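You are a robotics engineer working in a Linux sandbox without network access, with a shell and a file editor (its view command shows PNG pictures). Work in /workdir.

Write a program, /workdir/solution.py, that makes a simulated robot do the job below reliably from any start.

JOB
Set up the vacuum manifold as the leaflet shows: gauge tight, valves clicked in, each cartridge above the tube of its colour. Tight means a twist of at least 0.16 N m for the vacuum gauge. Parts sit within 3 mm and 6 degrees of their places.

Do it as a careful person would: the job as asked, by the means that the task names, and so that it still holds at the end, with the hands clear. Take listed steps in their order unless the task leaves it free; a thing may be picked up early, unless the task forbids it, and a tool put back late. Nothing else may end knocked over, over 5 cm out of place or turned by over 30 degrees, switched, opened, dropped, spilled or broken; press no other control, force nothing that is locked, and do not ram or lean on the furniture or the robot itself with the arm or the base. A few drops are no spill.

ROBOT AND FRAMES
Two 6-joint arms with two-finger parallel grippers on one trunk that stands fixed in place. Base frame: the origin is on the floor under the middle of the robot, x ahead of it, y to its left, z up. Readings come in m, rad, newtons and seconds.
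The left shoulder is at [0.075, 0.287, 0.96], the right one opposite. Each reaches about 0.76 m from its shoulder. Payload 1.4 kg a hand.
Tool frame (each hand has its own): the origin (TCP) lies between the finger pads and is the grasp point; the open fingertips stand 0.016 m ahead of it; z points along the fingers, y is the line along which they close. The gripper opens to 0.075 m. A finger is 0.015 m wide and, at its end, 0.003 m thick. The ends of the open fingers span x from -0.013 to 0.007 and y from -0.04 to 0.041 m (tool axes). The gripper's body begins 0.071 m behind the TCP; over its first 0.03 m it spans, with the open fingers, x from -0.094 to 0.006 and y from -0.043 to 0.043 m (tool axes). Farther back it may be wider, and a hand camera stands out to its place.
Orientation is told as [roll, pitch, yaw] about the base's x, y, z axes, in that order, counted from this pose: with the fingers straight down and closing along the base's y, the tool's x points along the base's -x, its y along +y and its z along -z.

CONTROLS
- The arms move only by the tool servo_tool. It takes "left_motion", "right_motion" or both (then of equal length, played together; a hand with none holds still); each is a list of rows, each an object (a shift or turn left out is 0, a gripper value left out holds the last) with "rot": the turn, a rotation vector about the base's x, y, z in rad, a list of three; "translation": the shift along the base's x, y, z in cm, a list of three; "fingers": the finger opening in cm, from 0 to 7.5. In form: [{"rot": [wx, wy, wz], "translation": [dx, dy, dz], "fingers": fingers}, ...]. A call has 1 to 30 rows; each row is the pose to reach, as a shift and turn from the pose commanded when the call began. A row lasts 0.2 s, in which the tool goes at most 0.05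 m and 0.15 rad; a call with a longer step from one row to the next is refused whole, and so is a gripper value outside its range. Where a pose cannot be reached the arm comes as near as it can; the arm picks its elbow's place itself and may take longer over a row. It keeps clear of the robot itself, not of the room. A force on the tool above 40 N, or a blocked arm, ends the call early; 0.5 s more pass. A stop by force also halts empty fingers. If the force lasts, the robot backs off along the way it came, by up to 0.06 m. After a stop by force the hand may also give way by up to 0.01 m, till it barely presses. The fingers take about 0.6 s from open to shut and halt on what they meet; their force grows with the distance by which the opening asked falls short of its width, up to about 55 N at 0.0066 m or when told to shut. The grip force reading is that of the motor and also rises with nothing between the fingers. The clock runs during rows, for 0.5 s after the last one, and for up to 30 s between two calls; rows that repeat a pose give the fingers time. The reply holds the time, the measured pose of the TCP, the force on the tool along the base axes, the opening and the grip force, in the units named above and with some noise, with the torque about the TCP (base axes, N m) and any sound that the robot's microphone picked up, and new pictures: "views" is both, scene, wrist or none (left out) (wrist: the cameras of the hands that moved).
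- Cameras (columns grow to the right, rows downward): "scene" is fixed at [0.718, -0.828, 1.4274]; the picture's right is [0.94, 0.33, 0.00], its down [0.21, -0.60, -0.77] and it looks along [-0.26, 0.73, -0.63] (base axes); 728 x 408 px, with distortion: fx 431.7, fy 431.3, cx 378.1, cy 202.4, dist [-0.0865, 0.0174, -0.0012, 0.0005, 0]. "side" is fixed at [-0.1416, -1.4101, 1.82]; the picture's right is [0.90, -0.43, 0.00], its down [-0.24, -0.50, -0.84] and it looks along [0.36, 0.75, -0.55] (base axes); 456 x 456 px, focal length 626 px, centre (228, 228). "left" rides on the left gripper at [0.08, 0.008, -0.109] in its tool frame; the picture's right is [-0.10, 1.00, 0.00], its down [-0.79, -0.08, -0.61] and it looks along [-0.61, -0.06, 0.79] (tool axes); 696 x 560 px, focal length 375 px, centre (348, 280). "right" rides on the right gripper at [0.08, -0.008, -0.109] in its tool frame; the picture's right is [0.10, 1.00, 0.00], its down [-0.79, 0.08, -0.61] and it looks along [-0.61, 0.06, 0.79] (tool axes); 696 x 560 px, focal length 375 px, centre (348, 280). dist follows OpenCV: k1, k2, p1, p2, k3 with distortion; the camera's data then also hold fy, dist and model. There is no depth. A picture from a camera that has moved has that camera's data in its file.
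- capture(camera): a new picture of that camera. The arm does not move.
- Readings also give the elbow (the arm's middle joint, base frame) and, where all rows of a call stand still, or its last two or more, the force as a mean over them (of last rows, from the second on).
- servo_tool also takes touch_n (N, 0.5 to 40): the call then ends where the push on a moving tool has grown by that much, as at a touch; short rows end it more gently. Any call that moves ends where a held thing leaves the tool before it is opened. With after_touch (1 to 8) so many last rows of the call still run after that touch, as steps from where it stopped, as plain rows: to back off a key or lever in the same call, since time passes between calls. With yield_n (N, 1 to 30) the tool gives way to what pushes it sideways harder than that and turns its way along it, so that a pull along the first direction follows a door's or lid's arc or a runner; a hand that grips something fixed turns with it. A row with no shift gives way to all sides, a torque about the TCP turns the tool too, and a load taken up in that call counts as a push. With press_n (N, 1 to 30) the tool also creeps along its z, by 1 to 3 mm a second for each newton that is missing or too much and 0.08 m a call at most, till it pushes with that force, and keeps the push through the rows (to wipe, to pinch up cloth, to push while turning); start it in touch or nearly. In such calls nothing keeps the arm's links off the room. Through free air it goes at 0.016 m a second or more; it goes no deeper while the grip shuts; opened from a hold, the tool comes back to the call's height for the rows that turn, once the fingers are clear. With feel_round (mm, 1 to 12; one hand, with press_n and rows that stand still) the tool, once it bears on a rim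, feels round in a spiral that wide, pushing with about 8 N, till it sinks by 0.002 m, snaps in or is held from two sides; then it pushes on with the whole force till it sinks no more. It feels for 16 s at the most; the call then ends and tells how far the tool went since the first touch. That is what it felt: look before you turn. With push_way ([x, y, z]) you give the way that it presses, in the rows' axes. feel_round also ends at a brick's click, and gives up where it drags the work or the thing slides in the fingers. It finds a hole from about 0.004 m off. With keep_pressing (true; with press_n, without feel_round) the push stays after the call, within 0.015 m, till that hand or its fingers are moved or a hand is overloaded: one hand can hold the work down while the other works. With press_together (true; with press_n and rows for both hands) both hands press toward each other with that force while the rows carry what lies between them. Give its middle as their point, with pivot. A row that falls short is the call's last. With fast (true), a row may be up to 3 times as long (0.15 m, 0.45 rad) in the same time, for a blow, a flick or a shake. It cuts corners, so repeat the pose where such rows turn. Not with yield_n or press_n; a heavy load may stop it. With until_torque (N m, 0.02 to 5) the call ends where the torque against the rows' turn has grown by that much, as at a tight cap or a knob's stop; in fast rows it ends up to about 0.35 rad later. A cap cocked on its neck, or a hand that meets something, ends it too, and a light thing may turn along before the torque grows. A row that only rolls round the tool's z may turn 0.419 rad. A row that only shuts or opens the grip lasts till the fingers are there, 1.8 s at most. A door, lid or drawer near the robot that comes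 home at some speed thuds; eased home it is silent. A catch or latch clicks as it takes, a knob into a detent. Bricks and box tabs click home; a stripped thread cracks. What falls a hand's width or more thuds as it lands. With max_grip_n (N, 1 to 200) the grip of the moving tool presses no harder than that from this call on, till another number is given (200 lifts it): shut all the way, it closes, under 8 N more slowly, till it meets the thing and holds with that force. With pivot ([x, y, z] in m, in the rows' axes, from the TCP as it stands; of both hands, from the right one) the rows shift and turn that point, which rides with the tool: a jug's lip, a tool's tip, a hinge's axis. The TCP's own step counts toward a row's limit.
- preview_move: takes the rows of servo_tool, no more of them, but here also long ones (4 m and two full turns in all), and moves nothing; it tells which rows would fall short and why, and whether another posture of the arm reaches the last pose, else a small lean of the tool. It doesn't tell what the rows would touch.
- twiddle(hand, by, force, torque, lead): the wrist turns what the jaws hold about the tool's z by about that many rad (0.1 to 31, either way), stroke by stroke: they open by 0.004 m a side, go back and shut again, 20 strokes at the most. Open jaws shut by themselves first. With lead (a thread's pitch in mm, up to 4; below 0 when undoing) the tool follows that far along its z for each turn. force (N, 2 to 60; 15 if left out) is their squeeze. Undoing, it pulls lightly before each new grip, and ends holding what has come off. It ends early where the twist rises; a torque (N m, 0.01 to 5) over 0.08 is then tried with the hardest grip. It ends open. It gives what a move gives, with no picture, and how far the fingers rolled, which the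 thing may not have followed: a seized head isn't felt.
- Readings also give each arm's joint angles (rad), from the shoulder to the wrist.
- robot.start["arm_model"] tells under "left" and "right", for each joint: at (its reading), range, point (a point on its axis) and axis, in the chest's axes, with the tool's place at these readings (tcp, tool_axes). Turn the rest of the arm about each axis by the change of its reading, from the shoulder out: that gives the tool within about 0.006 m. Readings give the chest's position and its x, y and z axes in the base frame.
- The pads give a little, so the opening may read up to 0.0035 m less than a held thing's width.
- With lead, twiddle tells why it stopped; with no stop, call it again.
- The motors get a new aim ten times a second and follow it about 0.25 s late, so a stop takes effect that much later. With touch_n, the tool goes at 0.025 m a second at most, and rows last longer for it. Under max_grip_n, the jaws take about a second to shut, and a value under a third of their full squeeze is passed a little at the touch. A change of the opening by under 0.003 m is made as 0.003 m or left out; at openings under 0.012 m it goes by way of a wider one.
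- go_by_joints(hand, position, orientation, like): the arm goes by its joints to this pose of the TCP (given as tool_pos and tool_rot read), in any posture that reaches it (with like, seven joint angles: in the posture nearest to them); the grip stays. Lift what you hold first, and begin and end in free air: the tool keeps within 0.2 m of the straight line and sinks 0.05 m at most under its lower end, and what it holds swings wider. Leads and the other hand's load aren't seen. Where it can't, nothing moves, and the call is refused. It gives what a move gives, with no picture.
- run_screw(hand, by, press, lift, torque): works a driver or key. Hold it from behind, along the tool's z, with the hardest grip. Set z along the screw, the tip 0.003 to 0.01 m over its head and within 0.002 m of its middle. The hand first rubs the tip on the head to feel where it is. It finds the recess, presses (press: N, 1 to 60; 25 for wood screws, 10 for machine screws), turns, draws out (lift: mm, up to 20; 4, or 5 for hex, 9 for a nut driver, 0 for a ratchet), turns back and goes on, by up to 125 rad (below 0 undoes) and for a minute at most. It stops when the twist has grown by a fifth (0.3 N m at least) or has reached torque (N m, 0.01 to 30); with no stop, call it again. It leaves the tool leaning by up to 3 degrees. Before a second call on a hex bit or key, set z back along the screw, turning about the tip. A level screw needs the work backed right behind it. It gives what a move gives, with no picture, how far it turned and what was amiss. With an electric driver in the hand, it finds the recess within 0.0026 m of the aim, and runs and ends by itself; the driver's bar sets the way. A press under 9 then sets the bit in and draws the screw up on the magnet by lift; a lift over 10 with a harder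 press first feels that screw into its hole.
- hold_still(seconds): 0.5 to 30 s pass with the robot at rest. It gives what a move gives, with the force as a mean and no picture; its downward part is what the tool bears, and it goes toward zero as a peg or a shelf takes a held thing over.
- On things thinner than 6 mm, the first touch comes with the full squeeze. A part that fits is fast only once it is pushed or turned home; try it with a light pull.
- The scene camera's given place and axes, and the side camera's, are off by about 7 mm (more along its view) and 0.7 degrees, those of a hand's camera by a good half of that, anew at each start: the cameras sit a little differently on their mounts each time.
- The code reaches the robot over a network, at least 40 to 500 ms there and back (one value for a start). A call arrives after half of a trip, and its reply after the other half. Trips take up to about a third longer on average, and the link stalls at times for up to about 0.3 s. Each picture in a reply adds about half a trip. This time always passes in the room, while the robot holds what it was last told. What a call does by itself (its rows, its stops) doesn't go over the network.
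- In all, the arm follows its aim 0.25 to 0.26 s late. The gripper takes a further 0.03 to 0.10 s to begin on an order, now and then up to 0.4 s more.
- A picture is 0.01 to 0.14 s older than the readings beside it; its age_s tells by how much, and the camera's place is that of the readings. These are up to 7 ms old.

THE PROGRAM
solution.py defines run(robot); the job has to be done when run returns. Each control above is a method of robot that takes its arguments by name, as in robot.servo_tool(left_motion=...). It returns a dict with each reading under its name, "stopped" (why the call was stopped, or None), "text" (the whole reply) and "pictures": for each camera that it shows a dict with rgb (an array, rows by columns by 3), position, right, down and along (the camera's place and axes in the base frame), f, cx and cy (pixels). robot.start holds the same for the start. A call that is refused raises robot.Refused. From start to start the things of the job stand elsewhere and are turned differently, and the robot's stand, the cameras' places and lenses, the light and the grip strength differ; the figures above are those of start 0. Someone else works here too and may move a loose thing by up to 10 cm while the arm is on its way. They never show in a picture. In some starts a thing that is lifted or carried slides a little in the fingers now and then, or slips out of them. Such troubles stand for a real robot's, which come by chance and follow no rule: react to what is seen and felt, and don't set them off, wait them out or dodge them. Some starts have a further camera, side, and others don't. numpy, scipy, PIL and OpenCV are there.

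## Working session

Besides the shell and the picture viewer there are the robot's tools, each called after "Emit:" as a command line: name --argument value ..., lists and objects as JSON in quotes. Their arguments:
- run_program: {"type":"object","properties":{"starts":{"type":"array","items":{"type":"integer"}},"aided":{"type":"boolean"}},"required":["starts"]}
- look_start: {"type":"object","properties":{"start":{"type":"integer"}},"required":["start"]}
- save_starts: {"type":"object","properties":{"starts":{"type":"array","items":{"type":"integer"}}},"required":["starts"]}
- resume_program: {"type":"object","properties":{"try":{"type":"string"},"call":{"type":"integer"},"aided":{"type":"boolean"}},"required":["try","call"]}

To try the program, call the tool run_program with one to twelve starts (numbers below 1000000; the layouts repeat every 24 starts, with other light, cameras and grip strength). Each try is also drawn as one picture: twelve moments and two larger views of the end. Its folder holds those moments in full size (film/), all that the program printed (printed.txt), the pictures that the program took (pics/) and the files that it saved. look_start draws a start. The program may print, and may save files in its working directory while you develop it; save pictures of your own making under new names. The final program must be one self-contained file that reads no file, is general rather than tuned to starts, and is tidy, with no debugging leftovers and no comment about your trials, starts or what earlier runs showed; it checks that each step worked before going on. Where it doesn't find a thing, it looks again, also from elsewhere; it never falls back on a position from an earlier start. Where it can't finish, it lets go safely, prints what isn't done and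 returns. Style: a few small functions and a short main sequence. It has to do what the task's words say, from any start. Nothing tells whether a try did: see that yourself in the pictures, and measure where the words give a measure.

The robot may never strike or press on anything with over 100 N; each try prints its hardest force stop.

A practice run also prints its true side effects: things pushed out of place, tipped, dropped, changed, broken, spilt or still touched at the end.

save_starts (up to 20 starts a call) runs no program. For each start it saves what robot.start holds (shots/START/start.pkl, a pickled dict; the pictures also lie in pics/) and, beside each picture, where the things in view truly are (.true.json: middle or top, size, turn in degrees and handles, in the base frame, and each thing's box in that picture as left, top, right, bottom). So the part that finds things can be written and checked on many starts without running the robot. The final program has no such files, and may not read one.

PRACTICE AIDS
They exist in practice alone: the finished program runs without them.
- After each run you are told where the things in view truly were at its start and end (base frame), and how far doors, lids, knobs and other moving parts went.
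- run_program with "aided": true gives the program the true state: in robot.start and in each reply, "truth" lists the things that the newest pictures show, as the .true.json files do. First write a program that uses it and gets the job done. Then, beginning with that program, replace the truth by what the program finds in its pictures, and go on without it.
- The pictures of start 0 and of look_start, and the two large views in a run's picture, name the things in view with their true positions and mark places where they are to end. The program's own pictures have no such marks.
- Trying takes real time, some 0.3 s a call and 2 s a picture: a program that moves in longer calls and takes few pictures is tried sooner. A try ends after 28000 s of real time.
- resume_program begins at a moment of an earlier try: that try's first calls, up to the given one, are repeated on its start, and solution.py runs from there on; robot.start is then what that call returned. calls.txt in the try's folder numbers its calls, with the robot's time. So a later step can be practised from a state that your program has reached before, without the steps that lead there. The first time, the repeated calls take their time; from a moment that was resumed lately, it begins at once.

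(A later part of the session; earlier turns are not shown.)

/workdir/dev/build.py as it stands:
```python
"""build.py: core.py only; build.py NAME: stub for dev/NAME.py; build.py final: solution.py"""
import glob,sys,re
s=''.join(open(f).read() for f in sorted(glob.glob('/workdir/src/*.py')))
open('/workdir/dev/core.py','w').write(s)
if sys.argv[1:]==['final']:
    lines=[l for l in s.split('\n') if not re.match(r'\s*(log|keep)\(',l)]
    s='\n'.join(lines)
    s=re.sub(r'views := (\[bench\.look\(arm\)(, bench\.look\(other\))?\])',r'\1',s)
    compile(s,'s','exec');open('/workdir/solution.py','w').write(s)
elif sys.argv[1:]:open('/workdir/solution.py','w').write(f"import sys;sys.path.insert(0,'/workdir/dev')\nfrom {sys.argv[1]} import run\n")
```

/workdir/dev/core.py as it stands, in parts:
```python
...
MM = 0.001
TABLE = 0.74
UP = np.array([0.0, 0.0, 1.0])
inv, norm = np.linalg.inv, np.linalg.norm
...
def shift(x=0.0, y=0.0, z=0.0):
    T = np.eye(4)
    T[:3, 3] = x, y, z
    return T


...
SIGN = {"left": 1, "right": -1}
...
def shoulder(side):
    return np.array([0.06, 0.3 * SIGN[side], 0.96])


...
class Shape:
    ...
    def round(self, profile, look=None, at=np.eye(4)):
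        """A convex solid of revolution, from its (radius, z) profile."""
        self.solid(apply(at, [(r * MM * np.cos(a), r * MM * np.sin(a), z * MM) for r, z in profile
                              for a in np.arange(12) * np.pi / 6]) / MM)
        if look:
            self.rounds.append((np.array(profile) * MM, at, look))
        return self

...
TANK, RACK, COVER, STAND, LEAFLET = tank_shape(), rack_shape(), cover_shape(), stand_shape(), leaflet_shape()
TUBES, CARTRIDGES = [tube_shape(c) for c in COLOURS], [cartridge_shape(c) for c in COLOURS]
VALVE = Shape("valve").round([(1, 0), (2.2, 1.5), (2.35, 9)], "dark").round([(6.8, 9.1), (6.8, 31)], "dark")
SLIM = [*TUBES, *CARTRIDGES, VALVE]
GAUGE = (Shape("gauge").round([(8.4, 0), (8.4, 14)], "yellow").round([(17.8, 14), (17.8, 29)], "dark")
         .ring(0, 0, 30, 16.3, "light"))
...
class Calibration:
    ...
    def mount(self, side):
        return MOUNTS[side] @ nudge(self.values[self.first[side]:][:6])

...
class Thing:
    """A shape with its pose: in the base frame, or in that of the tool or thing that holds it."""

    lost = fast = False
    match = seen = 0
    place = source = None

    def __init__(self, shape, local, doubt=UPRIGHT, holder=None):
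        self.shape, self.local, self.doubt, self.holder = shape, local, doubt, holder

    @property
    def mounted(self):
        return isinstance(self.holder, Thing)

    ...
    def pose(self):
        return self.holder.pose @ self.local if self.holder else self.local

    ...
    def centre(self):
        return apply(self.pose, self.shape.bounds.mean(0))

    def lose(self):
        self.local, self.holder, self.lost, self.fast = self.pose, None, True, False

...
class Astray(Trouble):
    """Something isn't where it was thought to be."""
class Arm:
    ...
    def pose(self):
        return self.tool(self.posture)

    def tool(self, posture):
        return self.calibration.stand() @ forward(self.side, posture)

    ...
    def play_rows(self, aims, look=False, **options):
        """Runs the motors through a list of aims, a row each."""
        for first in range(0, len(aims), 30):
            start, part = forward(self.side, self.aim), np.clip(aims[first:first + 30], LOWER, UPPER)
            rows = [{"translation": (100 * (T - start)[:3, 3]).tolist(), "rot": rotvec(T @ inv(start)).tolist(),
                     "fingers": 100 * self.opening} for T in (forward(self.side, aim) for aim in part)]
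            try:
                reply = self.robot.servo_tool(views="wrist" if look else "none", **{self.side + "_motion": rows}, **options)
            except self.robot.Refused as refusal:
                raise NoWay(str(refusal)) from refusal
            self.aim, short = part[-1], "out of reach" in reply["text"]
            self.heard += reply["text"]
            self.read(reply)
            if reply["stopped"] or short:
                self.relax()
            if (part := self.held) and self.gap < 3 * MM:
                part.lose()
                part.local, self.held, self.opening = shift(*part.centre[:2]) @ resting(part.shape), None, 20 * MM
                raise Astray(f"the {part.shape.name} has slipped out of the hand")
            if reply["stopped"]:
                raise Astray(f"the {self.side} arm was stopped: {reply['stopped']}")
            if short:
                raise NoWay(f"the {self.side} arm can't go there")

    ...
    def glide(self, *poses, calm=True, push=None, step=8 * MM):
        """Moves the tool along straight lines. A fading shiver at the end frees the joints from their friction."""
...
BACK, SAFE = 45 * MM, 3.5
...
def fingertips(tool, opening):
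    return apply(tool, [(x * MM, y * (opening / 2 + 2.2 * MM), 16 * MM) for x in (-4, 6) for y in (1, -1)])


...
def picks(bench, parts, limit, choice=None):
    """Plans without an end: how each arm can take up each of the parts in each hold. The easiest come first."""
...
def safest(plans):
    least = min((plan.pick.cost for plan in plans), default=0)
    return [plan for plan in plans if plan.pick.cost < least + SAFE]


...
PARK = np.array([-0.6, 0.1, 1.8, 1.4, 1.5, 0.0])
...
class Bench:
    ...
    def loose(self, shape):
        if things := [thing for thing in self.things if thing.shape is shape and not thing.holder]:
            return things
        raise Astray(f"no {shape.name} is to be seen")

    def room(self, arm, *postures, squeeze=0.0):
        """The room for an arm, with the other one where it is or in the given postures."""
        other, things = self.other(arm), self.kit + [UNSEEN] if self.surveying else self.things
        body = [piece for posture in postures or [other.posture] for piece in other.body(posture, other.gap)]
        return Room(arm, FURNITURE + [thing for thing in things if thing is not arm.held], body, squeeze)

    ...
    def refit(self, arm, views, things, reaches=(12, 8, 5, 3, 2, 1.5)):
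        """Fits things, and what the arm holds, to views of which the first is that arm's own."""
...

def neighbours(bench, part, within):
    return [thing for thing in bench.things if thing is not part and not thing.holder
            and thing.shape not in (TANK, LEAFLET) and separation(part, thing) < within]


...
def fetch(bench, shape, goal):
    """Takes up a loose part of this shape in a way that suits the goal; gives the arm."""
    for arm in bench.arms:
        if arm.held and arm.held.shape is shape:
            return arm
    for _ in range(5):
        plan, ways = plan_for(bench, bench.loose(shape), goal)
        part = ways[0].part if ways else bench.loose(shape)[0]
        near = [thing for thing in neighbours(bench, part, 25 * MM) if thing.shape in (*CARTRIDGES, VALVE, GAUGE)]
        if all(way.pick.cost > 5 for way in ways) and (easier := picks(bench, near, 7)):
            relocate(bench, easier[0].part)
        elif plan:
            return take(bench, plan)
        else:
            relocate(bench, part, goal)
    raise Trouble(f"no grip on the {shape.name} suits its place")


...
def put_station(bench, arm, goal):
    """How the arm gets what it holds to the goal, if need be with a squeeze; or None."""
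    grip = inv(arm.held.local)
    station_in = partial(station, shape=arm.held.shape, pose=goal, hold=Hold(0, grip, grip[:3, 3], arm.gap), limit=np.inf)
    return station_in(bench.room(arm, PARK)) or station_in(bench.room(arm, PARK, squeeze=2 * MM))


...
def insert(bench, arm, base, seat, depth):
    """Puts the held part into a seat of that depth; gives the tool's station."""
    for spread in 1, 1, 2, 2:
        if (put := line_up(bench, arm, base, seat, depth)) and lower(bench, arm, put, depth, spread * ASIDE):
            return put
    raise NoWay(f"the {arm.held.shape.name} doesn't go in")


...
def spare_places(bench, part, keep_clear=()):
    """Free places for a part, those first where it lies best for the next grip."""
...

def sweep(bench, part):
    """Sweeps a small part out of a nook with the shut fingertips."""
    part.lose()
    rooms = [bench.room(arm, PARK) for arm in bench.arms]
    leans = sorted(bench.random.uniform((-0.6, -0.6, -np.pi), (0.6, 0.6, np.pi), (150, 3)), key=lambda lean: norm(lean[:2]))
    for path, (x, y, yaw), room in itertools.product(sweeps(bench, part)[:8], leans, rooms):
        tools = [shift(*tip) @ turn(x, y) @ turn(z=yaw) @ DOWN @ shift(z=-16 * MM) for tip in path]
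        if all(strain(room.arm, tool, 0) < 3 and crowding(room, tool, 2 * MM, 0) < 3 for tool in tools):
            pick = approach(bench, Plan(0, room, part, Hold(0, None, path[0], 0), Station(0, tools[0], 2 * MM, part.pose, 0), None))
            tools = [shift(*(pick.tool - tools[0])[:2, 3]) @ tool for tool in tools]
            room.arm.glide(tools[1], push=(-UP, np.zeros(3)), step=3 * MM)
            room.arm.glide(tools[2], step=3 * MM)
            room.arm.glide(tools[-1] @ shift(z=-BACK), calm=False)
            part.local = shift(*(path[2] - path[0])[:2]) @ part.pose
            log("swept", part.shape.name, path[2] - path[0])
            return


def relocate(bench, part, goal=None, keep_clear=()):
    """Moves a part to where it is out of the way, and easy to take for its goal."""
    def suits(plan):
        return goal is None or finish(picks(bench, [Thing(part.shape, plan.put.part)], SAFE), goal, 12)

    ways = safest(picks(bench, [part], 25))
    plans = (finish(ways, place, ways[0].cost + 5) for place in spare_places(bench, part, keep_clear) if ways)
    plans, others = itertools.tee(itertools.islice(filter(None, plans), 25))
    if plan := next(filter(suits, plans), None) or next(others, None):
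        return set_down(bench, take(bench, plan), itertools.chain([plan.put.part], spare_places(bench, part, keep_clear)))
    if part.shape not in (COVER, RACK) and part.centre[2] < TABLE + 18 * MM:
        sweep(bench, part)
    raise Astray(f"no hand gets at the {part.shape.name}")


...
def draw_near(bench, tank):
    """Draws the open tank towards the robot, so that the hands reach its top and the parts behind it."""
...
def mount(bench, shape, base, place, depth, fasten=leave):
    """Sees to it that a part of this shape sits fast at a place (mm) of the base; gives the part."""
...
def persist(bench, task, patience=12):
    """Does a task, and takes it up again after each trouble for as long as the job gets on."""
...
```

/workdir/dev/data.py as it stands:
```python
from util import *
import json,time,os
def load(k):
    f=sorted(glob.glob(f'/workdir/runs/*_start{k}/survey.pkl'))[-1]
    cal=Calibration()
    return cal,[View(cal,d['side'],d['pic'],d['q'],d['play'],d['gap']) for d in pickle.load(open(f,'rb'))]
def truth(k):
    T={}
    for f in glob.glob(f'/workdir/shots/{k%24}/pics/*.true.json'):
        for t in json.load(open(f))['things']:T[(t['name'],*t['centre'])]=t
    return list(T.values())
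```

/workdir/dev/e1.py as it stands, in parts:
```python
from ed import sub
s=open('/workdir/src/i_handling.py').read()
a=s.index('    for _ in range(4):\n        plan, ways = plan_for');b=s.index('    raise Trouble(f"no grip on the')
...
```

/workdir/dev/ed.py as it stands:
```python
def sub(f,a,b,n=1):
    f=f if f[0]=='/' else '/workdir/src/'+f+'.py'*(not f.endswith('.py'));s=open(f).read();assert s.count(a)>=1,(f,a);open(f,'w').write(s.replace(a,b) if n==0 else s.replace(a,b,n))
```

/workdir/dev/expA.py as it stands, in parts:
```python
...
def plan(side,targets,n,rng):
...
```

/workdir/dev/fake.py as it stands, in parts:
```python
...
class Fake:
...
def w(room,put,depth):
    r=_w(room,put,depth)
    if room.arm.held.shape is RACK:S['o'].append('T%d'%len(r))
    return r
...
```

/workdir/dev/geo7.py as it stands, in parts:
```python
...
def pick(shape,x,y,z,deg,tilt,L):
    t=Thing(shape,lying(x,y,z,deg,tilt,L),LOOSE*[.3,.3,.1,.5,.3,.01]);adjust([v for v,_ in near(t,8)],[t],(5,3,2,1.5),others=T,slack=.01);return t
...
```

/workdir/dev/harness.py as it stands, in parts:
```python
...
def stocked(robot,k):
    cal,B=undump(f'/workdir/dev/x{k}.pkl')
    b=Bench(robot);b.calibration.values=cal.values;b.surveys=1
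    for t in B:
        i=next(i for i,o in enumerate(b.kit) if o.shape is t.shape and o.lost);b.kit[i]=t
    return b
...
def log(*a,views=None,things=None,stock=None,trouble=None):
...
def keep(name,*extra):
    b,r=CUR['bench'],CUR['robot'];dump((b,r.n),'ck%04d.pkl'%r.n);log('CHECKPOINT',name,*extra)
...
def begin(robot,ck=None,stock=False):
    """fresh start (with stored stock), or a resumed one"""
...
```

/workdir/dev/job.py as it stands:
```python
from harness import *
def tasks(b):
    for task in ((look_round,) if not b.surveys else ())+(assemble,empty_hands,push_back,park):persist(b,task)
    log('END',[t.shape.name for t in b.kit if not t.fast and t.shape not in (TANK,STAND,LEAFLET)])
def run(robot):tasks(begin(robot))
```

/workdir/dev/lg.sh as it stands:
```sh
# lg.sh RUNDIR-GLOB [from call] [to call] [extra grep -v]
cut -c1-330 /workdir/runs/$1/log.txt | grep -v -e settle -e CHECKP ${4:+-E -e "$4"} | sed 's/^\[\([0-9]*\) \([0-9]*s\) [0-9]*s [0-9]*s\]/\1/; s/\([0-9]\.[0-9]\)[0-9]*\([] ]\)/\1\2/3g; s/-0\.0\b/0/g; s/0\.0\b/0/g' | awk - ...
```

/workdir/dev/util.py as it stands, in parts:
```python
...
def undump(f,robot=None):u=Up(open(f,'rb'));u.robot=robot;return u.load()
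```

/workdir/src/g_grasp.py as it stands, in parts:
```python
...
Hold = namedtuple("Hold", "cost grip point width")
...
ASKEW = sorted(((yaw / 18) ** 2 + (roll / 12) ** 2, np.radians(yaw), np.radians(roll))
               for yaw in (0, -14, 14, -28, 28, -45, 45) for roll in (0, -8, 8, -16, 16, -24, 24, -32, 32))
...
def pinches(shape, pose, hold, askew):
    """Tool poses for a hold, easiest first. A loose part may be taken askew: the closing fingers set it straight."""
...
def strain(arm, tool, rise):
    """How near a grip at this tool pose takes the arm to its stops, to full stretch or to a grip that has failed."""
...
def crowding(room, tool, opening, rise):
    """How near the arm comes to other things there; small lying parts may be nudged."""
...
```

```bash
cd /workdir; cat > /tmp/e.py <<'E'
import sys;sys.path.insert(0,'/workdir/dev')
from ed import sub
sub('d_vision','''    match = seen = 0
    place''','''    match = seen = swept = 0
    place''')
sub('i_handling','''def sweep(bench, part):
    """Sweeps a small part out of a nook with the shut fingertips."""
    part.lose()
    rooms = [bench.room(arm, PARK) for arm in bench.arms]
    leans = sorted(bench.random.uniform((-0.6, -0.6, -np.pi), (0.6, 0.6, np.pi), (150, 3)), key=lambda lean: norm(lean[:2]))
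''','''def sweep(bench, part):
    """Sweeps a small part out of a nook or nearer with the shut fingertips, if there is a way."""
    part.lose()
    rooms = [bench.room(arm, PARK) for arm in bench.arms]
    leans = sorted(bench.random.uniform((-0.9, -0.9, -np.pi), (0.9, 0.9, np.pi), (400, 3)), key=lambda lean: norm(lean[:2]))
''')
sub('i_handling','''            room.arm.glide(tools[2], step=3 * MM)
            room.arm.glide(tools[-1] @ shift(z=-BACK), calm=False)
            part.local = shift(*(path[2] - path[0])[:2]) @ part.pose
            log("swept", part.shape.name, path[2] - path[0])
            return
''','''            room.arm.glide(tools[2], push=(-UP, np.zeros(3)), step=3 * MM)
            room.arm.glide(tools[2] @ shift(z=-BACK), calm=False)
            part.local, part.swept = shift(*(path[2] - path[0])[:2] / 2) @ part.pose, part.swept + 1
            log("swept", part.shape.name, path[2] - path[0], tools[0][:3, 2])
            raise Astray(f"the {part.shape.name} had to be swept nearer")
    part.lost = False
''')
sub('i_handling','''    ways = safest(picks(bench, [part], 25))
    plans = (finish''','''    ways = safest(picks(bench, [part], 25))
    if part.shape in (*SLIM, GAUGE) and part.centre[2] < TABLE + 18 * MM and all(risky(way) for way in ways):
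        sweep(bench, part)
    plans = (finish''')
sub('i_handling','''    if part.shape not in (COVER, RACK) and part.centre[2] < TABLE + 18 * MM:
        sweep(bench, part)
    raise Astray''','''    raise Astray''')
sub('i_handling','''        elif plan:
            return take''','''        elif plan and not risky(plan):
            return take''')
sub('i_handling','''def neighbours(''','''def risky(plan):
    """Whether the grip may well drive a small part off rather than take it."""
    return plan.part.shape in SLIM and plan.pick.cost > 8 + 2 * plan.part.swept


def neighbours(''')
E
python3 /tmp/e.py && python3 dev/build.py far; cat > dev/far.py <<'E'
from harness import *
def run(robot):
    b=begin(robot,stock=True)
    def far(t):return min(norm((t.centre-shoulder(s))[:2]) for s in SIGN)
    def task(b):
        while True:
            v=max((t for t in b.kit if t.shape in (VALVE,*CARTRIDGES) and not t.lost and t.pose[2,2]<.9),key=far)
            log('FAR',v.shape.name,far(v),v.centre)
            if far(v)<.6:return
            near=[t for t in neighbours(b,v,.025) if t.shape in (*CARTRIDGES,VALVE)]
            if all(w.pick.cost>5 for w in picks(b,[v],25)) and (e:=picks(b,near,7)):v=e[0].part
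            relocate(b,v)
    persist(b,task,7)
E
cd dev; cat > t.py <<'E'
from harness import *
from fake import Fake
def far(t):return min(norm((t.centre-shoulder(s))[:2]) for s in SIGN)
for k in range(24):
    b=stocked(Fake(k),k)
    print(k,[(t.shape.name.split()[-1][:3],round(far(t),3),round(min([p.pick.cost for p in picks(b,[t],25)],default=99),1)) for t in b.kit if t.shape in (VALVE,*CARTRIDGES,GAUGE) and far(t)>.59])
E
OMP_NUM_THREADS=1 python3 t.py
```

```text
0 [('gau', np.float64(0.612), np.float64(0.2))]
1 []
2 []
3 [('car', np.float64(0.592), np.float64(1.7)), ('val', np.float64(0.621), 99), ('val', np.float64(0.608), np.float64(8.1)), ('val', np.float64(0.595), np.float64(2.0))]
4 []
5 [('car', np.float64(0.615), 99), ('val', np.float64(0.656), np.float64(13.1))]
6 [('car', np.float64(0.629), np.float64(3.0)), ('val', np.float64(0.639), np.float64(6.4))]
7 []
8 []
9 []
10 [('val', np.float64(0.62), 99)]
11 [('car', np.float64(0.597), 99), ('car', np.float64(0.593), np.float64(14.1))]
12 [('car', np.float64(0.599), 99)]
13 [('car', np.float64(0.604), np.float64(3.2)), ('car', np.float64(0.612), np.float64(3.3))]
14 []
15 [('car', np.float64(0.606), np.float64(0.8))]
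16 []
17 []
18 []
19 [('car', np.float64(0.606), 99), ('val', np.float64(0.608), np.float64(1.5))]
20 [('car', np.float64(0.612), np.float64(1.7))]
21 [('car', np.float64(0.605), np.float64(1.1)), ('car', np.float64(0.651), 99), ('val', np.float64(0.634), 99), ('val', np.float64(0.679), 99)]
22 [('car', np.float64(0.611), np.float64(4.8)), ('car', np.float64(0.627), 99), ('val', np.float64(0.651), 99)]
23 [('car', np.float64(0.595), np.float64(3.2))]
```

```bash
cd /workdir; python3 - <<'E'
import sys;sys.path.insert(0,'/workdir/dev')
from ed import sub
sub('/workdir/dev/far.py','''    persist(b,task,7)''','''    def first(b):
        tank=b.loose(TANK)[0];mount(b,RACK,tank,(0,0,11),98);draw_near(b,tank)
    persist(b,first);keep('far');persist(b,task,6)''')
sub('/workdir/dev/far.py','far(v)<.6:','far(v)<.615:')
E
```

```text
(no output)
```

Emit:
run_program --starts '[21,22,5,3]' --aided true

```text
start 21: the program ran to its end; ended at 417 s after 145 calls; force stops 0; side effects: none; picture: runs/041_start21/film.png
truly, at the start (base frame, m): collection rack middle [0.425, 0.019, 0.786], turned -84.0 degrees; manifold cover middle [0.631, 0.394, 0.765], turned -151.0 degrees; collection tube middle [0.545, -0.29, 0.783], turned -90.0 degrees; sorbent cartridge middle [0.441, -0.208, 0.748], turned -2.0 degrees; collection tube middle [0.545, -0.17, 0.783], turned -90.0 degrees; sorbent cartridge middle [0.654, -0.197, 0.748], turned 49.0 degrees; collection tube middle [0.545, -0.33, 0.783], turned -90.0 degrees; sorbent cartridge middle [0.649, -0.03, 0.748], turned 66.0 degrees; collection tube middle [0.545, -0.21, 0.783], turned -90.0 degrees; sorbent cartridge middle [0.46, -0.372, 0.748], turned -98.0 degrees; collection tube middle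 [0.545, -0.25, 0.783], turned -90.0 degrees; sorbent cartridge middle [0.426, -0.29, 0.748], turned 177.0 degrees; vacuum gauge middle [0.523, 0.225, 0.755], turned -70.0 degrees; flow valve middle [0.502, -0.399, 0.747], turned 5.0 degrees; flow valve middle [0.368, -0.165, 0.747], turned 149.0 degrees; flow valve middle [0.406, -0.248, 0.747], turned -123.0 degrees
truly, at the end (base frame, m): collection rack middle [0.412, 0.048, 0.797], turned -88.0 degrees; manifold cover middle [0.631, 0.394, 0.765], turned -151.0 degrees; collection tube middle [0.545, -0.29, 0.783], turned -90.0 degrees; sorbent cartridge middle [0.441, -0.208, 0.748], turned -2.0 degrees; collection tube middle [0.545, -0.17, 0.783], turned -90.0 degrees; sorbent cartridge middle [0.654, -0.197, 0.748], turned 49.0 degrees; collection tube middle [0.545, -0.33, 0.783], turned -90.0 degrees; sorbent cartridge middle [0.423, 0.43, 0.748], turned 102.0 degrees; collection tube middle [0.545, -0.21, 0.783], turned -90.0 degrees; sorbent cartridge middle [0.46, -0.372, 0.748], turned -98.0 degrees; collection tube middle [0.545, -0.25, 0.783], turned -90.0 degrees; sorbent cartridge middle [0.426, -0.29, 0.748], turned 177.0 degrees; vacuum gauge middle [0.523, 0.225, 0.755], turned -70.0 degrees; flow valve middle [0.502, -0.399, 0.747], turned 5.0 degrees; flow valve middle [0.368, -0.165, 0.747], turned 149.0 degrees; flow valve middle [0.406, -0.248, 0.747], turned -123.0 degrees
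task: the valve had to be swept nearer
task: the valve lies otherwise than it seemed

start 22: the program ran to its end; ended at 397 s after 154 calls; force stops 0; side effects: none; picture: runs/041_start22/film.png
truly, at the start (base frame, m): collection rack middle [0.435, 0.036, 0.786], turned -92.0 degrees; manifold cover middle [0.627, 0.315, 0.765], turned -79.0 degrees; collection tube middle [0.55, -0.342, 0.783], turned -90.0 degrees; sorbent cartridge middle [0.444, -0.307, 0.748], turned -141.0 degrees; collection tube middle [0.551, -0.222, 0.783], turned -90.0 degrees; sorbent cartridge middle [0.453, -0.264, 0.748], turned -169.0 degrees; collection tube middle [0.55, -0.382, 0.783], turned -90.0 degrees; sorbent cartridge middle [0.683, -0.294, 0.748], turned 60.0 degrees; collection tube middle [0.551, -0.262, 0.783], turned -90.0 degrees; sorbent cartridge middle [0.661, 0.071, 0.748], turned 166.0 degrees; collection tube middle [0.55, -0.302, 0.783], turned -90.0 degrees; sorbent cartridge middle [0.596, -0.44, 0.756], turned -11.0 degrees; vacuum gauge middle [0.467, 0.203, 0.755], turned 122.0 degrees; flow valve middle [0.366, 0.007, 0.747], turned -98.0 degrees; flow valve middle [0.377, -0.162, 0.747], turned -98.0 degrees; flow valve middle [0.66, 0.009, 0.747], turned 138.0 degrees
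truly, at the end (base frame, m): collection rack middle [0.43, 0.001, 0.797], turned -89.0 degrees; manifold cover middle [0.627, 0.315, 0.765], turned -79.0 degrees; collection tube middle [0.55, -0.342, 0.783], turned -90.0 degrees; sorbent cartridge middle [0.444, -0.307, 0.748], turned -141.0 degrees; collection tube middle [0.551, -0.222, 0.783], turned -90.0 degrees; sorbent cartridge middle [0.453, -0.264, 0.748], turned -169.0 degrees; collection tube middle [0.55, -0.382, 0.783], turned -90.0 degrees; sorbent cartridge middle [0.683, -0.294, 0.748], turned 60.0 degrees; collection tube middle [0.551, -0.262, 0.783], turned -90.0 degrees; sorbent cartridge middle [0.462, 0.36, 0.748], turned 101.0 degrees; collection tube middle [0.55, -0.302, 0.783], turned -90.0 degrees; sorbent cartridge middle [0.596, -0.44, 0.756], turned -11.0 degrees; vacuum gauge middle [0.467, 0.203, 0.755], turned 122.0 degrees; flow valve middle [0.439, -0.447, 0.747], turned -111.0 degrees; flow valve middle [0.427, -0.402, 0.747], turned -115.0 degrees; flow valve middle [0.383, -0.418, 0.747], turned -122.0 degrees
first: the valve isn't where it was

start 5: the program ran to its end; ended at 332 s after 148 calls; force stops 0; side effects: none; picture: runs/041_start5/film.png
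truly, at the start (base frame, m): collection rack middle [0.424, 0.077, 0.786], turned -84.0 degrees; manifold cover middle [0.588, 0.303, 0.765], turned -75.0 degrees; collection tube middle [0.545, -0.34, 0.783], turned -90.0 degrees; sorbent cartridge middle [0.362, -0.043, 0.748], turned -20.0 degrees; collection tube middle [0.545, -0.22, 0.783], turned -90.0 degrees; sorbent cartridge middle [0.454, -0.217, 0.748], turned -16.0 degrees; collection tube middle [0.545, -0.38, 0.783], turned -90.0 degrees; sorbent cartridge middle [0.584, -0.422, 0.748], turned 102.0 degrees; collection tube middle [0.545, -0.26, 0.783], turned -90.0 degrees; sorbent cartridge middle [0.641, 0.086, 0.748], turned -170.0 degrees; collection tube middle [0.545, -0.3, 0.783], turned -90.0 degrees; sorbent cartridge middle [0.545, -0.469, 0.748], turned 112.0 degrees; vacuum gauge middle [0.462, 0.271, 0.755], turned -162.0 degrees; flow valve middle [0.696, -0.118, 0.747], turned 72.0 degrees; flow valve middle [0.641, -0.26, 0.747], turned 144.0 degrees; flow valve middle [0.41, -0.315, 0.747], turned 152.0 degrees
truly, at the end (base frame, m): collection rack middle [0.436, 0.049, 0.786], turned -84.0 degrees; manifold cover middle [0.588, 0.303, 0.765], turned -75.0 degrees; collection tube middle [0.545, -0.34, 0.783], turned -90.0 degrees; sorbent cartridge middle [0.422, -0.443, 0.748], turned -106.0 degrees; collection tube middle [0.545, -0.22, 0.783], turned -90.0 degrees; sorbent cartridge middle [0.454, -0.217, 0.748], turned -16.0 degrees; collection tube middle [0.545, -0.38, 0.783], turned -90.0 degrees; sorbent cartridge middle [0.584, -0.422, 0.748], turned 102.0 degrees; collection tube middle [0.545, -0.26, 0.783], turned -90.0 degrees; sorbent cartridge middle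 [0.641, 0.086, 0.748], turned -170.0 degrees; collection tube middle [0.545, -0.3, 0.783], turned -90.0 degrees; sorbent cartridge middle [0.545, -0.469, 0.748], turned 112.0 degrees; vacuum gauge middle [0.462, 0.271, 0.755], turned -162.0 degrees; flow valve middle [0.386, -0.178, 0.747], turned 110.0 degrees; flow valve middle [0.641, -0.26, 0.747], turned 144.0 degrees; flow valve middle [0.41, -0.315, 0.747], turned 152.0 degrees
first: the grip on the rack failed
first: the grip on the rack failed
first: the grip on the rack failed
first: the grip on the rack failed
first: the grip on the rack failed
first: the grip on the rack failed
first: the grip on the rack failed
first: the grip on the rack failed
first: the grip on the rack failed
first: the grip on the rack failed
first: the grip on the rack failed
first: the grip on the rack failed
first: given up
task: the right arm can't reach that far
task: the valve lies otherwise than it seemed

start 3: the program ran to its end; ended at 387 s after 140 calls; force stops 0; side effects: none; picture: runs/041_start3/film.png
truly, at the start (base frame, m): collection rack middle [0.396, 0.06, 0.786], turned -85.0 degrees; manifold cover middle [0.504, 0.416, 0.765], turned -170.0 degrees; collection tube middle [0.525, -0.296, 0.783], turned -92.0 degrees; sorbent cartridge middle [0.643, -0.268, 0.748], turned 128.0 degrees; collection tube middle [0.53, -0.176, 0.783], turned -92.0 degrees; sorbent cartridge middle [0.637, -0.161, 0.748], turned -18.0 degrees; collection tube middle [0.524, -0.336, 0.783], turned -92.0 degrees; sorbent cartridge middle [0.618, -0.367, 0.748], turned 159.0 degrees; collection tube middle [0.528, -0.216, 0.783], turned -92.0 degrees; sorbent cartridge middle [0.439, -0.308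, 0.748], turned -172.0 degrees; collection tube middle [0.527, -0.256, 0.783], turned -92.0 degrees; sorbent cartridge middle [0.375, -0.16, 0.748], turned 98.0 degrees; vacuum gauge middle [0.611, 0.156, 0.755], turned 85.0 degrees; flow valve middle [0.613, -0.005, 0.747], turned 4.0 degrees; flow valve middle [0.542, -0.429, 0.747], turned -69.0 degrees; flow valve middle [0.307, 0.002, 0.747], turned -164.0 degrees
truly, at the end (base frame, m): collection rack middle [0.422, 0.05, 0.797], turned -90.0 degrees; manifold cover middle [0.504, 0.416, 0.765], turned -170.0 degrees; collection tube middle [0.525, -0.296, 0.783], turned -92.0 degrees; sorbent cartridge middle [0.643, -0.268, 0.748], turned 128.0 degrees; collection tube middle [0.53, -0.176, 0.783], turned -92.0 degrees; sorbent cartridge middle [0.637, -0.161, 0.748], turned -18.0 degrees; collection tube middle [0.524, -0.336, 0.783], turned -92.0 degrees; sorbent cartridge middle [0.618, -0.367, 0.748], turned 159.0 degrees; collection tube middle [0.528, -0.216, 0.783], turned -92.0 degrees; sorbent cartridge middle [0.439, -0.308, 0.748], turned -172.0 degrees; collection tube middle [0.527, -0.256, 0.783], turned -92.0 degrees; sorbent cartridge middle [0.375, -0.16, 0.748], turned 98.0 degrees; vacuum gauge middle [0.611, 0.156, 0.755], turned 85.0 degrees; flow valve middle [0.427, -0.408, 0.747], turned -106.0 degrees; flow valve middle [0.542, -0.429, 0.747], turned -69.0 degrees; flow valve middle [0.307, 0.002, 0.747], turned -164.0 degrees
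task: the grip on the valve failed
task: the grip on the valve failed
task: the grip on the valve failed
task: the valve isn't where it was
```

```bash
cd /workdir; for k in 21 22 5 3; do echo == $k; bash dev/lg.sh 041_start$k 0 2000 "lowered|line up|neighbour|inspect" | cut -c1-170 | awk '{print}' | head -60; done
```

```text
== 21
0 plan rack left 0.56 [-95 0 80] 0.18 0.14
2 spot 0.85 806 [1.2 0.1 -0] [0 0 0.1]
5 grip 9.7 [-0.528 -0.2 -0.6]
7 in hand 9.7 0.77 790 [1.1 -0.4 -4] [0.3 0.9 -0.1]
27 seated rack True 0.79 1377 [0.8 2.2 0.1] [0 0 -0.2]
28 plan tank left 0.9 [0 -43.5 88] 0.1 0.5
30 spot 0.29 511 [1.7 1.6 0] [0 0 -0.3]
35 grip 7.9 [-1.4 -0.6 -0.4]
37 slid [-161.7 -1.8 -0] [-156.4 -1.4 1] [-0.2 -0.6 0.9] force [10.8 -1.5 0.5]
44 FAR valve 0.68 [0.694 0 0.7]
44 plan valve right 0 [699.3 -56.6 755.6] 0 0
46 spot 0.98 50 [-1.8 -1.9 0] [0 0 5.9]
53 swept valve [-0.033 -0.014 0] [0.5 0.4 -0.7]
53 TROUBLE Astray the valve had to be swept nearer @ sweep<relocate<task<persist
100 found green cartridge 0.78 [0.637 0 0.7] 0 [-13.1 -0.4 -0.8]
100 found valve 0.61 [0.651 0 0.7] -0 [-26.8 -3.2 -0]
100 stock 22 missing ()
100 FAR green cartridge 0.64 [0.637 0 0.7]
100 plan green cartridge left 6.23 [0 0 26] 3.45 2.21
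102 spot 0.86 195 [-4 4.4 0] [0 0 -1.4]
105 grip 14 [-0.9 0 1.1]
107 in hand 14 0.48 164 [-2.4 -1.2 5.2] [-2.8 -0.5 -3.9]
113 set down green cartridge [0.415 0.435 0.7]
113 FAR valve 0.63 [0.663 -0.1 0.7]
113 plan valve right 12.86 [0 0 15.5] 6.4 3.87
115 spot 0.93 59 [-1.7 -0.9 0] [-0 0 1.5]
115 TROUBLE Trouble the valve lies otherwise than it seemed @ approach<grasp<take<relocate<task<persist
115 FAR valve 0.63 [0.651 0 0.7]
115 plan valve right 10.42 [0 0 21] 1.65 8.63
117 spot 0.83 59 [-1.3 -0.1 0] [-0 -0 1]
122 grip 13 [0.374 -0.756 0.9]
124 in hand 13 0.96 50 [1.1 0 0.7] [0 -0.1 0.1]
130 set down valve [0.424 -0.421 0.7]
130 FAR valve 0.63 [0.663 -0.1 0.7]
130 plan valve right 11.9 [0 0 15.5] 6.4 4.34
132 spot 1 60 [-1.4 1.1 0] [0 0 0]
137 grip 30.4 [-1.2 0.8 0.8]
139 in hand 30.4 0.97 66 [-0.6 0 0.3] [0.1 -0.2 -0.5]
145 set down valve [0.357 -0.221 0.7]
145 FAR yellow cartridge 0.61 [0.657 -0.1 0.7]
== 22
0 plan rack left 0.62 [-95 0 80] 0.33 0.15
2 spot 0.9 876 [-0.365 0.2 0] [0 0 0]
5 grip 9.5 [-0.651 -0.2 -0.1]
7 in hand 9.5 0.9 906 [-1.2 -0 1.6] [-0.1 -0.4 -0.2]
28 seated rack True 0.73 1497 [0.5 1.1 0.1] [0 0 0]
28 plan valve left 3.91 [0 0 21] 1.65 2.14
30 spot 0.041 59 [-1.8 -0.3 0] [0 -0 1.3]
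30 TROUBLE Astray the valve isn't where it was @ spot<approach<grasp<take<relocate<draw_near<first<persist
84 found valve 0.87 [0.371 0 0.7] 0 [20.4 -89.9 -0.1]
84 stock 26 missing ()
84 plan valve right 2.02 [0 0 21] 1.65 0.21
86 spot 1 61 [0.282 0.095 0] [0 0 0]
89 grip 13.3 [-0.404 0.2 0]
91 in hand 13.3 0.96 76 [-0.4 0.1 0.3] [-0.1 -1 0.2]
97 set down valve [0.426 -0.445 0.7]
97 plan valve right 1.98 [0 0 21] 1.65 0.2
99 spot 1 61 [-0.628 0.566 0] [0 -0 0]
102 grip 13.3 [-1.2 0.5 -0.6]
104 in hand 13.3 0.99 76 [0 0.1 0.2] [-0.1 -1.5 -0.2]
110 set down valve [0.416 -0.398 0.7]
111 plan tank left 1.04 [0 -43.5 88] 0.1 0.67
113 spot 0.4 516 [0.367 0.2 0] [0 0 -0.5]
116 grip 7.8 [-0 -1.1 0.9]
118 slid [-145.4 -0.7 -0] [-138.7 -1.2 0.9] [-0.6 -1 0.7] force [10.6 -1.2 -0.3]
125 FAR valve 0.65 [0.645 0 0.7]
125 plan valve right 13.27 [0 0 15.5] 6.4 6.35
127 spot 0.98 61 [-1.6 -0.2 -0] [0 0 0]
130 grip 30.9 [2.2 -0.3 0.9]
132 in hand 30.9 0.88 68 [2.1 0.5 -1] [0.1 0.9 -1.1]
138 set down valve [0.369 -0.418 0.7]
138 FAR blue cartridge 0.63 [0.644 0 0.7]
138 plan blue cartridge left 9.12 [0 0 26] 1.15 7
141 spot 0.83 151 [3.6 2 -0] [0 0 0.5]
146 grip 13.9 [-0.7 1.3 0.5]
148 in hand 13.9 0.79 179 [2.2 0.1 -0.3] [0 1.7 1]
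154 set down blue cartridge [0.443 0.362 0.7]
154 FAR green cartridge 0.61 [0.672 -0.2 0.7]
== 5
0 plan rack right 0.61 [95 0 80] 0.33 0.13
3 spot 0.56 914 [8.8 2.6 -0] [0 0 0.1]
6 grip 0 [-0.004 -0.522 0.2]
9 TROUBLE Trouble the grip on the rack failed @ grasp<take<fetch<mount<first<persist
9 plan rack left 0.67 [-95 0 80] 0.33 0.19
12 spot 0.53 906 [0.1 1 -0] [0 0 0]
15 grip 0 [-0.545 -0.877 0]
18 TROUBLE Trouble the grip on the rack failed @ grasp<take<fetch<mount<first<persist
18 plan rack right 3.59 [-95 0 80] 0.18 2.92
21 spot 0.56 829 [1.9 -0.5 -0] [-0 0 -0.2]
24 grip 0 [-0.375 0.965 -0.5]
27 TROUBLE Trouble the grip on the rack failed @ grasp<take<fetch<mount<first<persist
27 plan rack left 3.93 [-95 0 80] 0.18 3.23
30 spot 0.53 816 [0 -1.4 -0] [0 0 0.2]
33 grip 0 [-1.1 -0.1 0.4]
36 TROUBLE Trouble the grip on the rack failed @ grasp<take<fetch<mount<first<persist
36 plan rack left 0.5 [95 0 80] 0.082 0.28
38 spot 0.58 707 [-0.973 0.3 0] [0 0 0]
41 grip 0 [-0.1 1.5 -0.1]
44 TROUBLE Trouble the grip on the rack failed @ grasp<take<relocate<fetch<mount<first<persist
44 plan rack left 0.93 [-95 0 80] 0 0.79
46 spot 0.56 751 [-1.3 0.3 -0] [0 0 0]
49 grip 0 [-0.596 -0.485 0.4]
52 TROUBLE Trouble the grip on the rack failed @ grasp<take<relocate<fetch<mount<first<persist
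52 plan rack left 2.21 [95 0 80] 0.33 1.7
54 spot 0.57 806 [0.734 -0.2 0] [0 0 0]
57 grip 0 [0.397 -0.33 0.4]
60 TROUBLE Trouble the grip on the rack failed @ grasp<take<relocate<fetch<mount<first<persist
60 plan rack left 4.71 [-95 0 80] 0.02 4.48
62 spot 0.59 712 [0.004 -0.4 0] [0 0 0.1]
65 grip 0 [0.9 1.3 0.1]
68 TROUBLE Trouble the grip on the rack failed @ grasp<take<relocate<fetch<mount<first<persist
68 plan rack left 4.92 [-95 0 80] 0 4.79
70 spot 0.56 755 [-0.663 0.9 0] [-0 0 0]
73 grip 0 [-0.5 -1.3 -0.3]
76 TROUBLE Trouble the grip on the rack failed @ grasp<take<relocate<fetch<mount<first<persist
76 plan rack right 2.66 [-95 0 80] 0.02 2.27
78 spot 0.54 742 [1.3 0.2 -0] [0 0 -0.1]
81 grip 0 [-0.261 -0.464 -0.4]
84 TROUBLE Trouble the grip on the rack failed @ grasp<take<relocate<fetch<mount<first<persist
84 plan rack right 4.31 [95 0 80] 0.33 2.28
87 spot 0.42 791 [-1.3 -1.2 -0] [0 0 0.6]
91 grip 0 [0.642 0.544 0.5]
94 TROUBLE Trouble the grip on the rack failed @ grasp<take<relocate<fetch<mount<first<persist
94 plan red cartridge right 2.42 [0 0 26] 1.65 0.67
96 spot 0.81 172 [-1.2 -0.8 0] [-0 0 -0.4]
99 grip 13.9 [-0.645 -0.3 -0.1]
101 in hand 13.9 0.64 209 [-0.5 0 -1.3] [0 2.8 0.1]
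107 set down red cartridge [0.412 -0.442 0.7]
107 plan rack right 7.76 [95 0 80] 0.33 7.29
109 spot 0.52 897 [0.57 -0.9 0] [0 0 -0.1]
113 grip 0 [1.3 -1.7 -0.3]
116 TROUBLE Trouble the grip on the rack failed @ grasp<take<fetch<mount<first<persist
116 FAR valve 0.66 [0.69 -0.1 0.7]
116 plan valve right 15.91 [0 0 21] 0.86 12.91
118 spot 0.91 55 [-2.6 -1.3 -0] [-0 0 2.9]
122 grip 12.2 [-3.1 -0.3 -2.7]
124 in hand 12.2 0.98 52 [3.3 0.6 3.9] [-0.5 -0.5 0.3]
126 TROUBLE NoWay the right arm can't reach that far @ reach<glide<set_down<relocate<task<persist
133 set down valve [0.689 -0.119 0.7]
== 3
0 plan rack left 0.45 [95 0 80] 0.082 0.13
2 spot 0.85 747 [-0.154 0.6 0] [0 0 0]
5 grip 9.5 [-0.7 -1.3 0.1]
7 in hand 9.5 0.82 788 [0 0 0.3] [0 -0.2 -0.1]
24 seated rack True 0.73 1361 [0.407 0.3 0] [0 0 -0.2]
25 plan tank left 0.58 [0 -43.5 88] 0 0.3
27 spot 0.37 452 [0.785 0.2 0] [0 0 -0.4]
30 grip 7.9 [-0.367 0 0.9]
32 slid [-100.8 -0.6 -0] [-95.3 -1 0.2] [-0.5 -0.5 0.9] force [9 0.4 0.1]
39 FAR valve 0.62 [0.606 0 0.7]
39 plan valve left 9.04 [0 0 15.5] 6.4 2.52
41 spot 1 59 [-1.9 2.6 0] [0 -0 0.6]
44 grip 21.2 [0.3 -0.1 1.5]
47 TROUBLE Trouble the grip on the valve failed @ grasp<take<relocate<task<persist
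47 FAR valve 0.62 [0.604 0 0.7]
47 plan valve left 14.02 [0 0 15.5] 6.4 5
49 spot 0.61 59 [1.5 -0 0] [0 -0 0.8]
54 grip 21.2 [0.7 1.1 1.1]
57 TROUBLE Trouble the grip on the valve failed @ grasp<take<relocate<task<persist
57 FAR valve 0.62 [0.606 0 0.7]
57 plan valve left 14.37 [0 0 15.5] 6.4 7.86
59 spot 0.75 61 [5.4 3.3 0] [-0 0 7.2]
64 grip 21.2 [1.3 -0.2 2.5]
67 TROUBLE Trouble the grip on the valve failed @ grasp<take<relocate<task<persist
67 FAR valve 0.62 [0.612 0 0.7]
67 plan valve right 4.45 [0 0 24] 0.33 3.02
70 spot 0.27 52 [-7 -8.1 -0] [0 0 -11.1]
70 TROUBLE Astray the valve isn't where it was @ spot<approach<grasp<take<relocate<task<persist
124 found valve 0.94 [0.619 0 0.7] -0 [7.5 -5.3 0.2]
124 stock 26 missing ()
124 FAR valve 0.63 [0.619 0 0.7]
124 plan valve right 6.03 [0 0 21] 0.62 5.17
126 spot 0.94 48 [-0.113 -0.3 0] [0 -0 0]
132 grip 12.2 [-2.8 0.5 -1.9]
134 in hand 12.2 1 29 [-2.6 0 -1.5] [-0.1 -2.3 -0.3]
140 set down valve [0.425 -0.402 0.7]
140 FAR valve 0.61 [0.617 0 0.7]
```

```bash
cd /workdir; sed -n '/^\[116 /,$p' runs/041_start5/log.txt | cut -c1-200; for s in rack cover valve cartridge tube gauge tank; do echo -n "$s: "; grep -h -A1 -E "\] plan [a-z ]*$s " runs/040*/log.txt runs/036*/log.txt | grep " spot " | awk '{print $6}' | sort -n | awk '{a[NR]=$1} END{n=0; for(i=1;i<=NR;i++) if(a[i]<0.7){printf "%s ",a[i]}; print "| n=" NR, "median", a[int(NR/2)]}'; done
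```

```text
[116 240s 226s 17s] TROUBLE Trouble the grip on the rack failed @ grasp<take<fetch<mount<first<persist
[116 240s 226s 17s] CHECKPOINT far
[116 240s 226s 17s] FAR valve 0.66 [0.69 -0.118 0.747]
[116 240s 231s 22s] plan valve right 15.91 [0 0 21] 0.86 12.91
[118 250s 239s 22s] spot 0.91 55 [-2.6 -1.3 -0] [-0 0 2.9]
[120 255s 242s 22s]   settle [-1.3 -0.3 -0.2]
[122 261s 247s 22s] grip 12.2 [-3.1 -0.3 -2.7]
[124 263s 251s 22s] in hand 12.2 0.98 52 [3.3 0.6 3.9] [-0.592 -0.563 0.317]
[126 269s 260s 23s] TROUBLE NoWay the right arm can't reach that far @ reach<glide<set_down<relocate<task<persist
[133 288s 289s 27s] set down valve [0.689 -0.119 0.747]
[133 288s 289s 27s] FAR valve 0.65 [0.689 -0.119 0.747]
[133 288s 297s 33s] plan valve right 14.26 [0 0 21] 0.86 11.7
[134 295s 302s 33s] spot 0.93 59 [-3.3 4 -0] [-0 0 12.7]
[134 295s 302s 33s] TROUBLE Trouble the valve lies otherwise than it seemed @ approach<grasp<take<relocate<task<persist
[134 295s 302s 33s] FAR valve 0.66 [0.689 -0.116 0.747]
[134 295s 309s 39s] plan valve right 19.53 [0 0 21] 1.15 17.68
[136 303s 315s 39s] spot 0.86 57 [0.786 0.564 -0.017] [-0 0 0.208]
[138 308s 319s 39s]   settle [-0.324 0.14 0.059]
[140 314s 325s 39s] grip 12.9 [-2.2 -2.2 -2.2]
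[142 316s 329s 39s] in hand 12.9 0.97 51 [0.8 -0.1 2.3] [0.024 0.059 -0.315]
[148 331s 349s 39s] set down valve [0.381 -0.176 0.747]
[148 331s 349s 39s] FAR blue cartridge 0.61 [0.636 0.086 0.751]
rack: 0.12 0.12 0.15 | n=26 median 0.82
cover: 0.14 0.28 0.69 | n=31 median 0.81
valve: 0.004 0.004 0.009 0.14 0.34 0.46 0.48 0.5 0.51 0.53 0.54 0.54 0.57 0.63 0.68 | n=272 median 1
cartridge: 0.02 0.021 0.026 0.059 0.1 0.11 0.41 0.48 0.61 0.64 0.66 0.67 0.67 0.68 0.68 0.68 0.69 | n=133 median 0.81
tube: 0.55 0.65 0.65 0.69 0.69 | n=111 median 0.81
gauge: 0.63 0.67 0.68 | n=25 median 0.77
tank: 0.027 0.028 0.028 0.13 0.14 0.15 0.18 0.2 0.21 0.22 0.23 0.24 0.24 0.25 0.25 0.27 0.28 0.28 0.29 0.3 0.3 0.31 0.32 0.32 0.33 0.33 0.33 0.33 0.34 0.35 0.35 0.36 0.36 0.37 0.37 0.37 0.37 0.38 0.39 0.39 0.39 0.39 0.4 0.4 0.41 0.41 0.41 0.41 0.42 0.43 0.43 0.43 0.43 0.44 0.44 0.44 0.46 0.46 0.46 0.47 0.47 0.48 0.48 0.48 0.48 0.49 0.5 0.51 0.51 0.51 0.52 0.52 0.52 0.53 0.53 0.53 0.54 0.54 0.55 0.55 0.55 0.56 0.56 0.56 0.57 0.58 0.59 0.6 0.6 0.6 0.6 0.61 0.61 0.61 0.61 0.61 0.62 0.62 0.62 0.62 0.63 0.63 0.63 0.65 0.65 0.65 0.65 0.65 0.65 0.65 0.65 0.66 0.67 0.67 0.67 0.68 0.68 0.69 0.69 0.69 0.69 0.69 | n=123 median 0.47
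```

```bash
cd /workdir/dev; cat > t.py <<'E'
from data import *
core.log=lambda *a,**k:0
b,arm,views,things,tr=undump('/workdir/runs/041_start5/fit0124.pkl')
print(arm.held.local.round(4))
b.refit(arm,views,things)
print(arm.held.local.round(4))
for pl in itertools.islice(spare_places(b,arm.held),12):
    p=put_station(b,arm,pl)
    print(pl[:3,3].round(3),pl[:3,2].round(2),p and p.cost)
    grip=inv(arm.held.local)
    for w in pinches(VALVE,pl,Hold(0,grip,grip[:3,3],arm.gap),ASKEW[:1]):print('   ',w.tool[:3,2].round(2),w.short,strain(arm,w.tool,.025),crowding(b.room(arm,PARK),w.tool,.02,.025))
E
OMP_NUM_THREADS=1 python3 t.py; sed -n '/^def rise_from/,/^def picks/p' ../src/g_grasp.py
```

```text
[[-0.4226 -0.     -0.9063  0.018 ]
 [ 0.      1.      0.      0.    ]
 [ 0.9063  0.     -0.4226  0.023 ]
 [ 0.      0.      0.      1.    ]]
[[-0.4315 -0.0055 -0.9021  0.0213]
 [ 0.007   0.9999 -0.0094  0.0006]
 [ 0.9021 -0.0104 -0.4315  0.0269]
 [ 0.      0.      0.      1.    ]]
[0.401 0.364 0.747] [0.98 0.21 0.  ] None
    [-0.42 -0.1  -0.9 ] 0.0 inf inf
[0.426 0.337 0.747] [0.98 0.2  0.  ] None
    [-0.42 -0.1  -0.9 ] 0.0 inf inf
[0.38  0.414 0.747] [0.95 0.31 0.  ] None
    [-0.41 -0.14 -0.9 ] 0.0 inf inf
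[0.397 0.354 0.747] [0.96 0.28 0.  ] None
    [-0.41 -0.13 -0.9 ] 0.0 inf inf
[ 0.376 -0.159  0.747] [0.96 0.26 0.  ] None
    [-0.41 -0.12 -0.9 ] 0.0 inf inf
[0.372 0.422 0.747] [0.94 0.33 0.  ] None
    [-0.4  -0.15 -0.9 ] 0.0 inf inf
[ 0.384 -0.367  0.747] [ 0.99 -0.17  0.  ] None
    [-0.43  0.06 -0.9 ] 0.0 inf inf
[ 0.382 -0.184  0.747] [0.85 0.53 0.  ] None
    [-0.36 -0.24 -0.9 ] 0.0 inf inf
[0.407 0.323 0.747] [0.95 0.32 0.  ] None
    [-0.4  -0.15 -0.9 ] 0.0 inf inf
[ 0.337 -0.141  0.747] [0.82 0.57 0.  ] None
    [-0.35 -0.25 -0.9 ] 0.0 inf inf
[ 0.337 -0.135  0.747] [0.78 0.63 0.  ] None
    [-0.33 -0.28 -0.9 ] 0.0 inf inf
[0.376 0.303 0.747] [ 1.   -0.04  0.  ] None
    [-0.43  0.01 -0.9 ] 0.0 inf inf
def rise_from(things, pose):
    """How far a part has to go up from a pose to be free of what it stands in."""
    tops = [thing.pose[2, 3] + thing.shape.bounds[1, 2] for thing in things
            if thing.shape in (TANK, COVER, STAND, VALVE) and thing.pose[2, 3] < pose[2, 3] - 2 * MM
            and (np.abs(apply(inv(thing.pose), pose[:3, 3])[:2]) < thing.shape.bounds[1, :2]).all()]
    return max(25 * MM, max(tops, default=0) + 15 * MM - pose[2, 3])


def picks(bench, parts, limit, choice=None):
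```

```bash
cd /workdir/dev; cat > t.py <<'E'
from data import *
core.log=lambda *a,**k:0
b,arm,views,things,tr=undump('/workdir/runs/041_start5/fit0124.pkl')
b.refit(arm,views,things)
n=0
for pl in spare_places(b,arm.held):
    p=put_station(b,arm,pl);n+=1
    if p:print(n,pl[:3,3].round(3),pl[:3,2].round(2),p and p.cost)
    if n>150:break
print(n)
b,arm,views,things,tr=undump('/workdir/runs/041_start5/fit0126.pkl')
print(arm.pose.round(3));print(arm.held.local.round(4))
b.refit(arm,views,things);print(arm.held.local.round(4),arm.held.match)
E
OMP_NUM_THREADS=1 python3 t.py | tail -30
```

```text
100 [ 0.314 -0.359  0.747] [ 0.98 -0.2   0.  ] 0.6893906996560337
102 [ 0.33  -0.287  0.747] [ 0.96 -0.27  0.  ] 1.5772997072041877
107 [ 0.329 -0.365  0.747] [0.98 0.21 0.  ] 1.502280833263595
109 [ 0.329 -0.314  0.747] [ 0.91 -0.41  0.  ] 0.9106761026537331
112 [ 0.338 -0.378  0.747] [0.96 0.28 0.  ] 0.922375531357701
114 [ 0.313 -0.364  0.747] [ 0.88 -0.47  0.  ] 0.6056616714325044
119 [ 0.314 -0.326  0.747] [1.   0.04 0.  ] 0.6296973712080015
120 [ 0.316 -0.388  0.747] [ 0.73 -0.68  0.  ] 0.6278378008714987
121 [ 0.297 -0.203  0.747] [0.85 0.52 0.  ] 0.6293728941657306
128 [ 0.361 -0.184  0.747] [0.42 0.91 0.  ] 1.530096774383747
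134 [ 0.341 -0.333  0.747] [ 0.76 -0.65  0.  ] 0.6354916485293495
135 [ 0.332 -0.327  0.747] [0.91 0.41 0.  ] 0.8518561097764552
137 [ 0.334 -0.167  0.747] [0.38 0.93 0.  ] 2.48301866330109
139 [ 0.309 -0.199  0.747] [ 0.99 -0.11  0.  ] 0.5341875803098888
141 [ 0.311 -0.23   0.747] [ 0.99 -0.13  0.  ] 0.5028688401709255
142 [ 0.331 -0.361  0.747] [0.94 0.35 0.  ] 0.7670068420644746
143 [ 0.305 -0.263  0.747] [ 1.   -0.01  0.  ] 0.4481591818869919
151
[[-0.814  0.435 -0.385  0.347]
 [ 0.397  0.9    0.178 -0.451]
 [ 0.424 -0.008 -0.905  0.79 ]
 [ 0.     0.     0.     1.   ]]
[[-0.4315 -0.0055 -0.9021  0.0213]
 [ 0.007   0.9999 -0.0094  0.0006]
 [ 0.9021 -0.0104 -0.4315  0.0269]
 [ 0.      0.      0.      1.    ]]
[[-0.7919  0.0078 -0.6106  0.0123]
 [ 0.0174  0.9998 -0.0098  0.0013]
 [ 0.6104 -0.0184 -0.7919  0.0394]
 [ 0.      0.      0.      1.    ]] 0.6105258649320534
```

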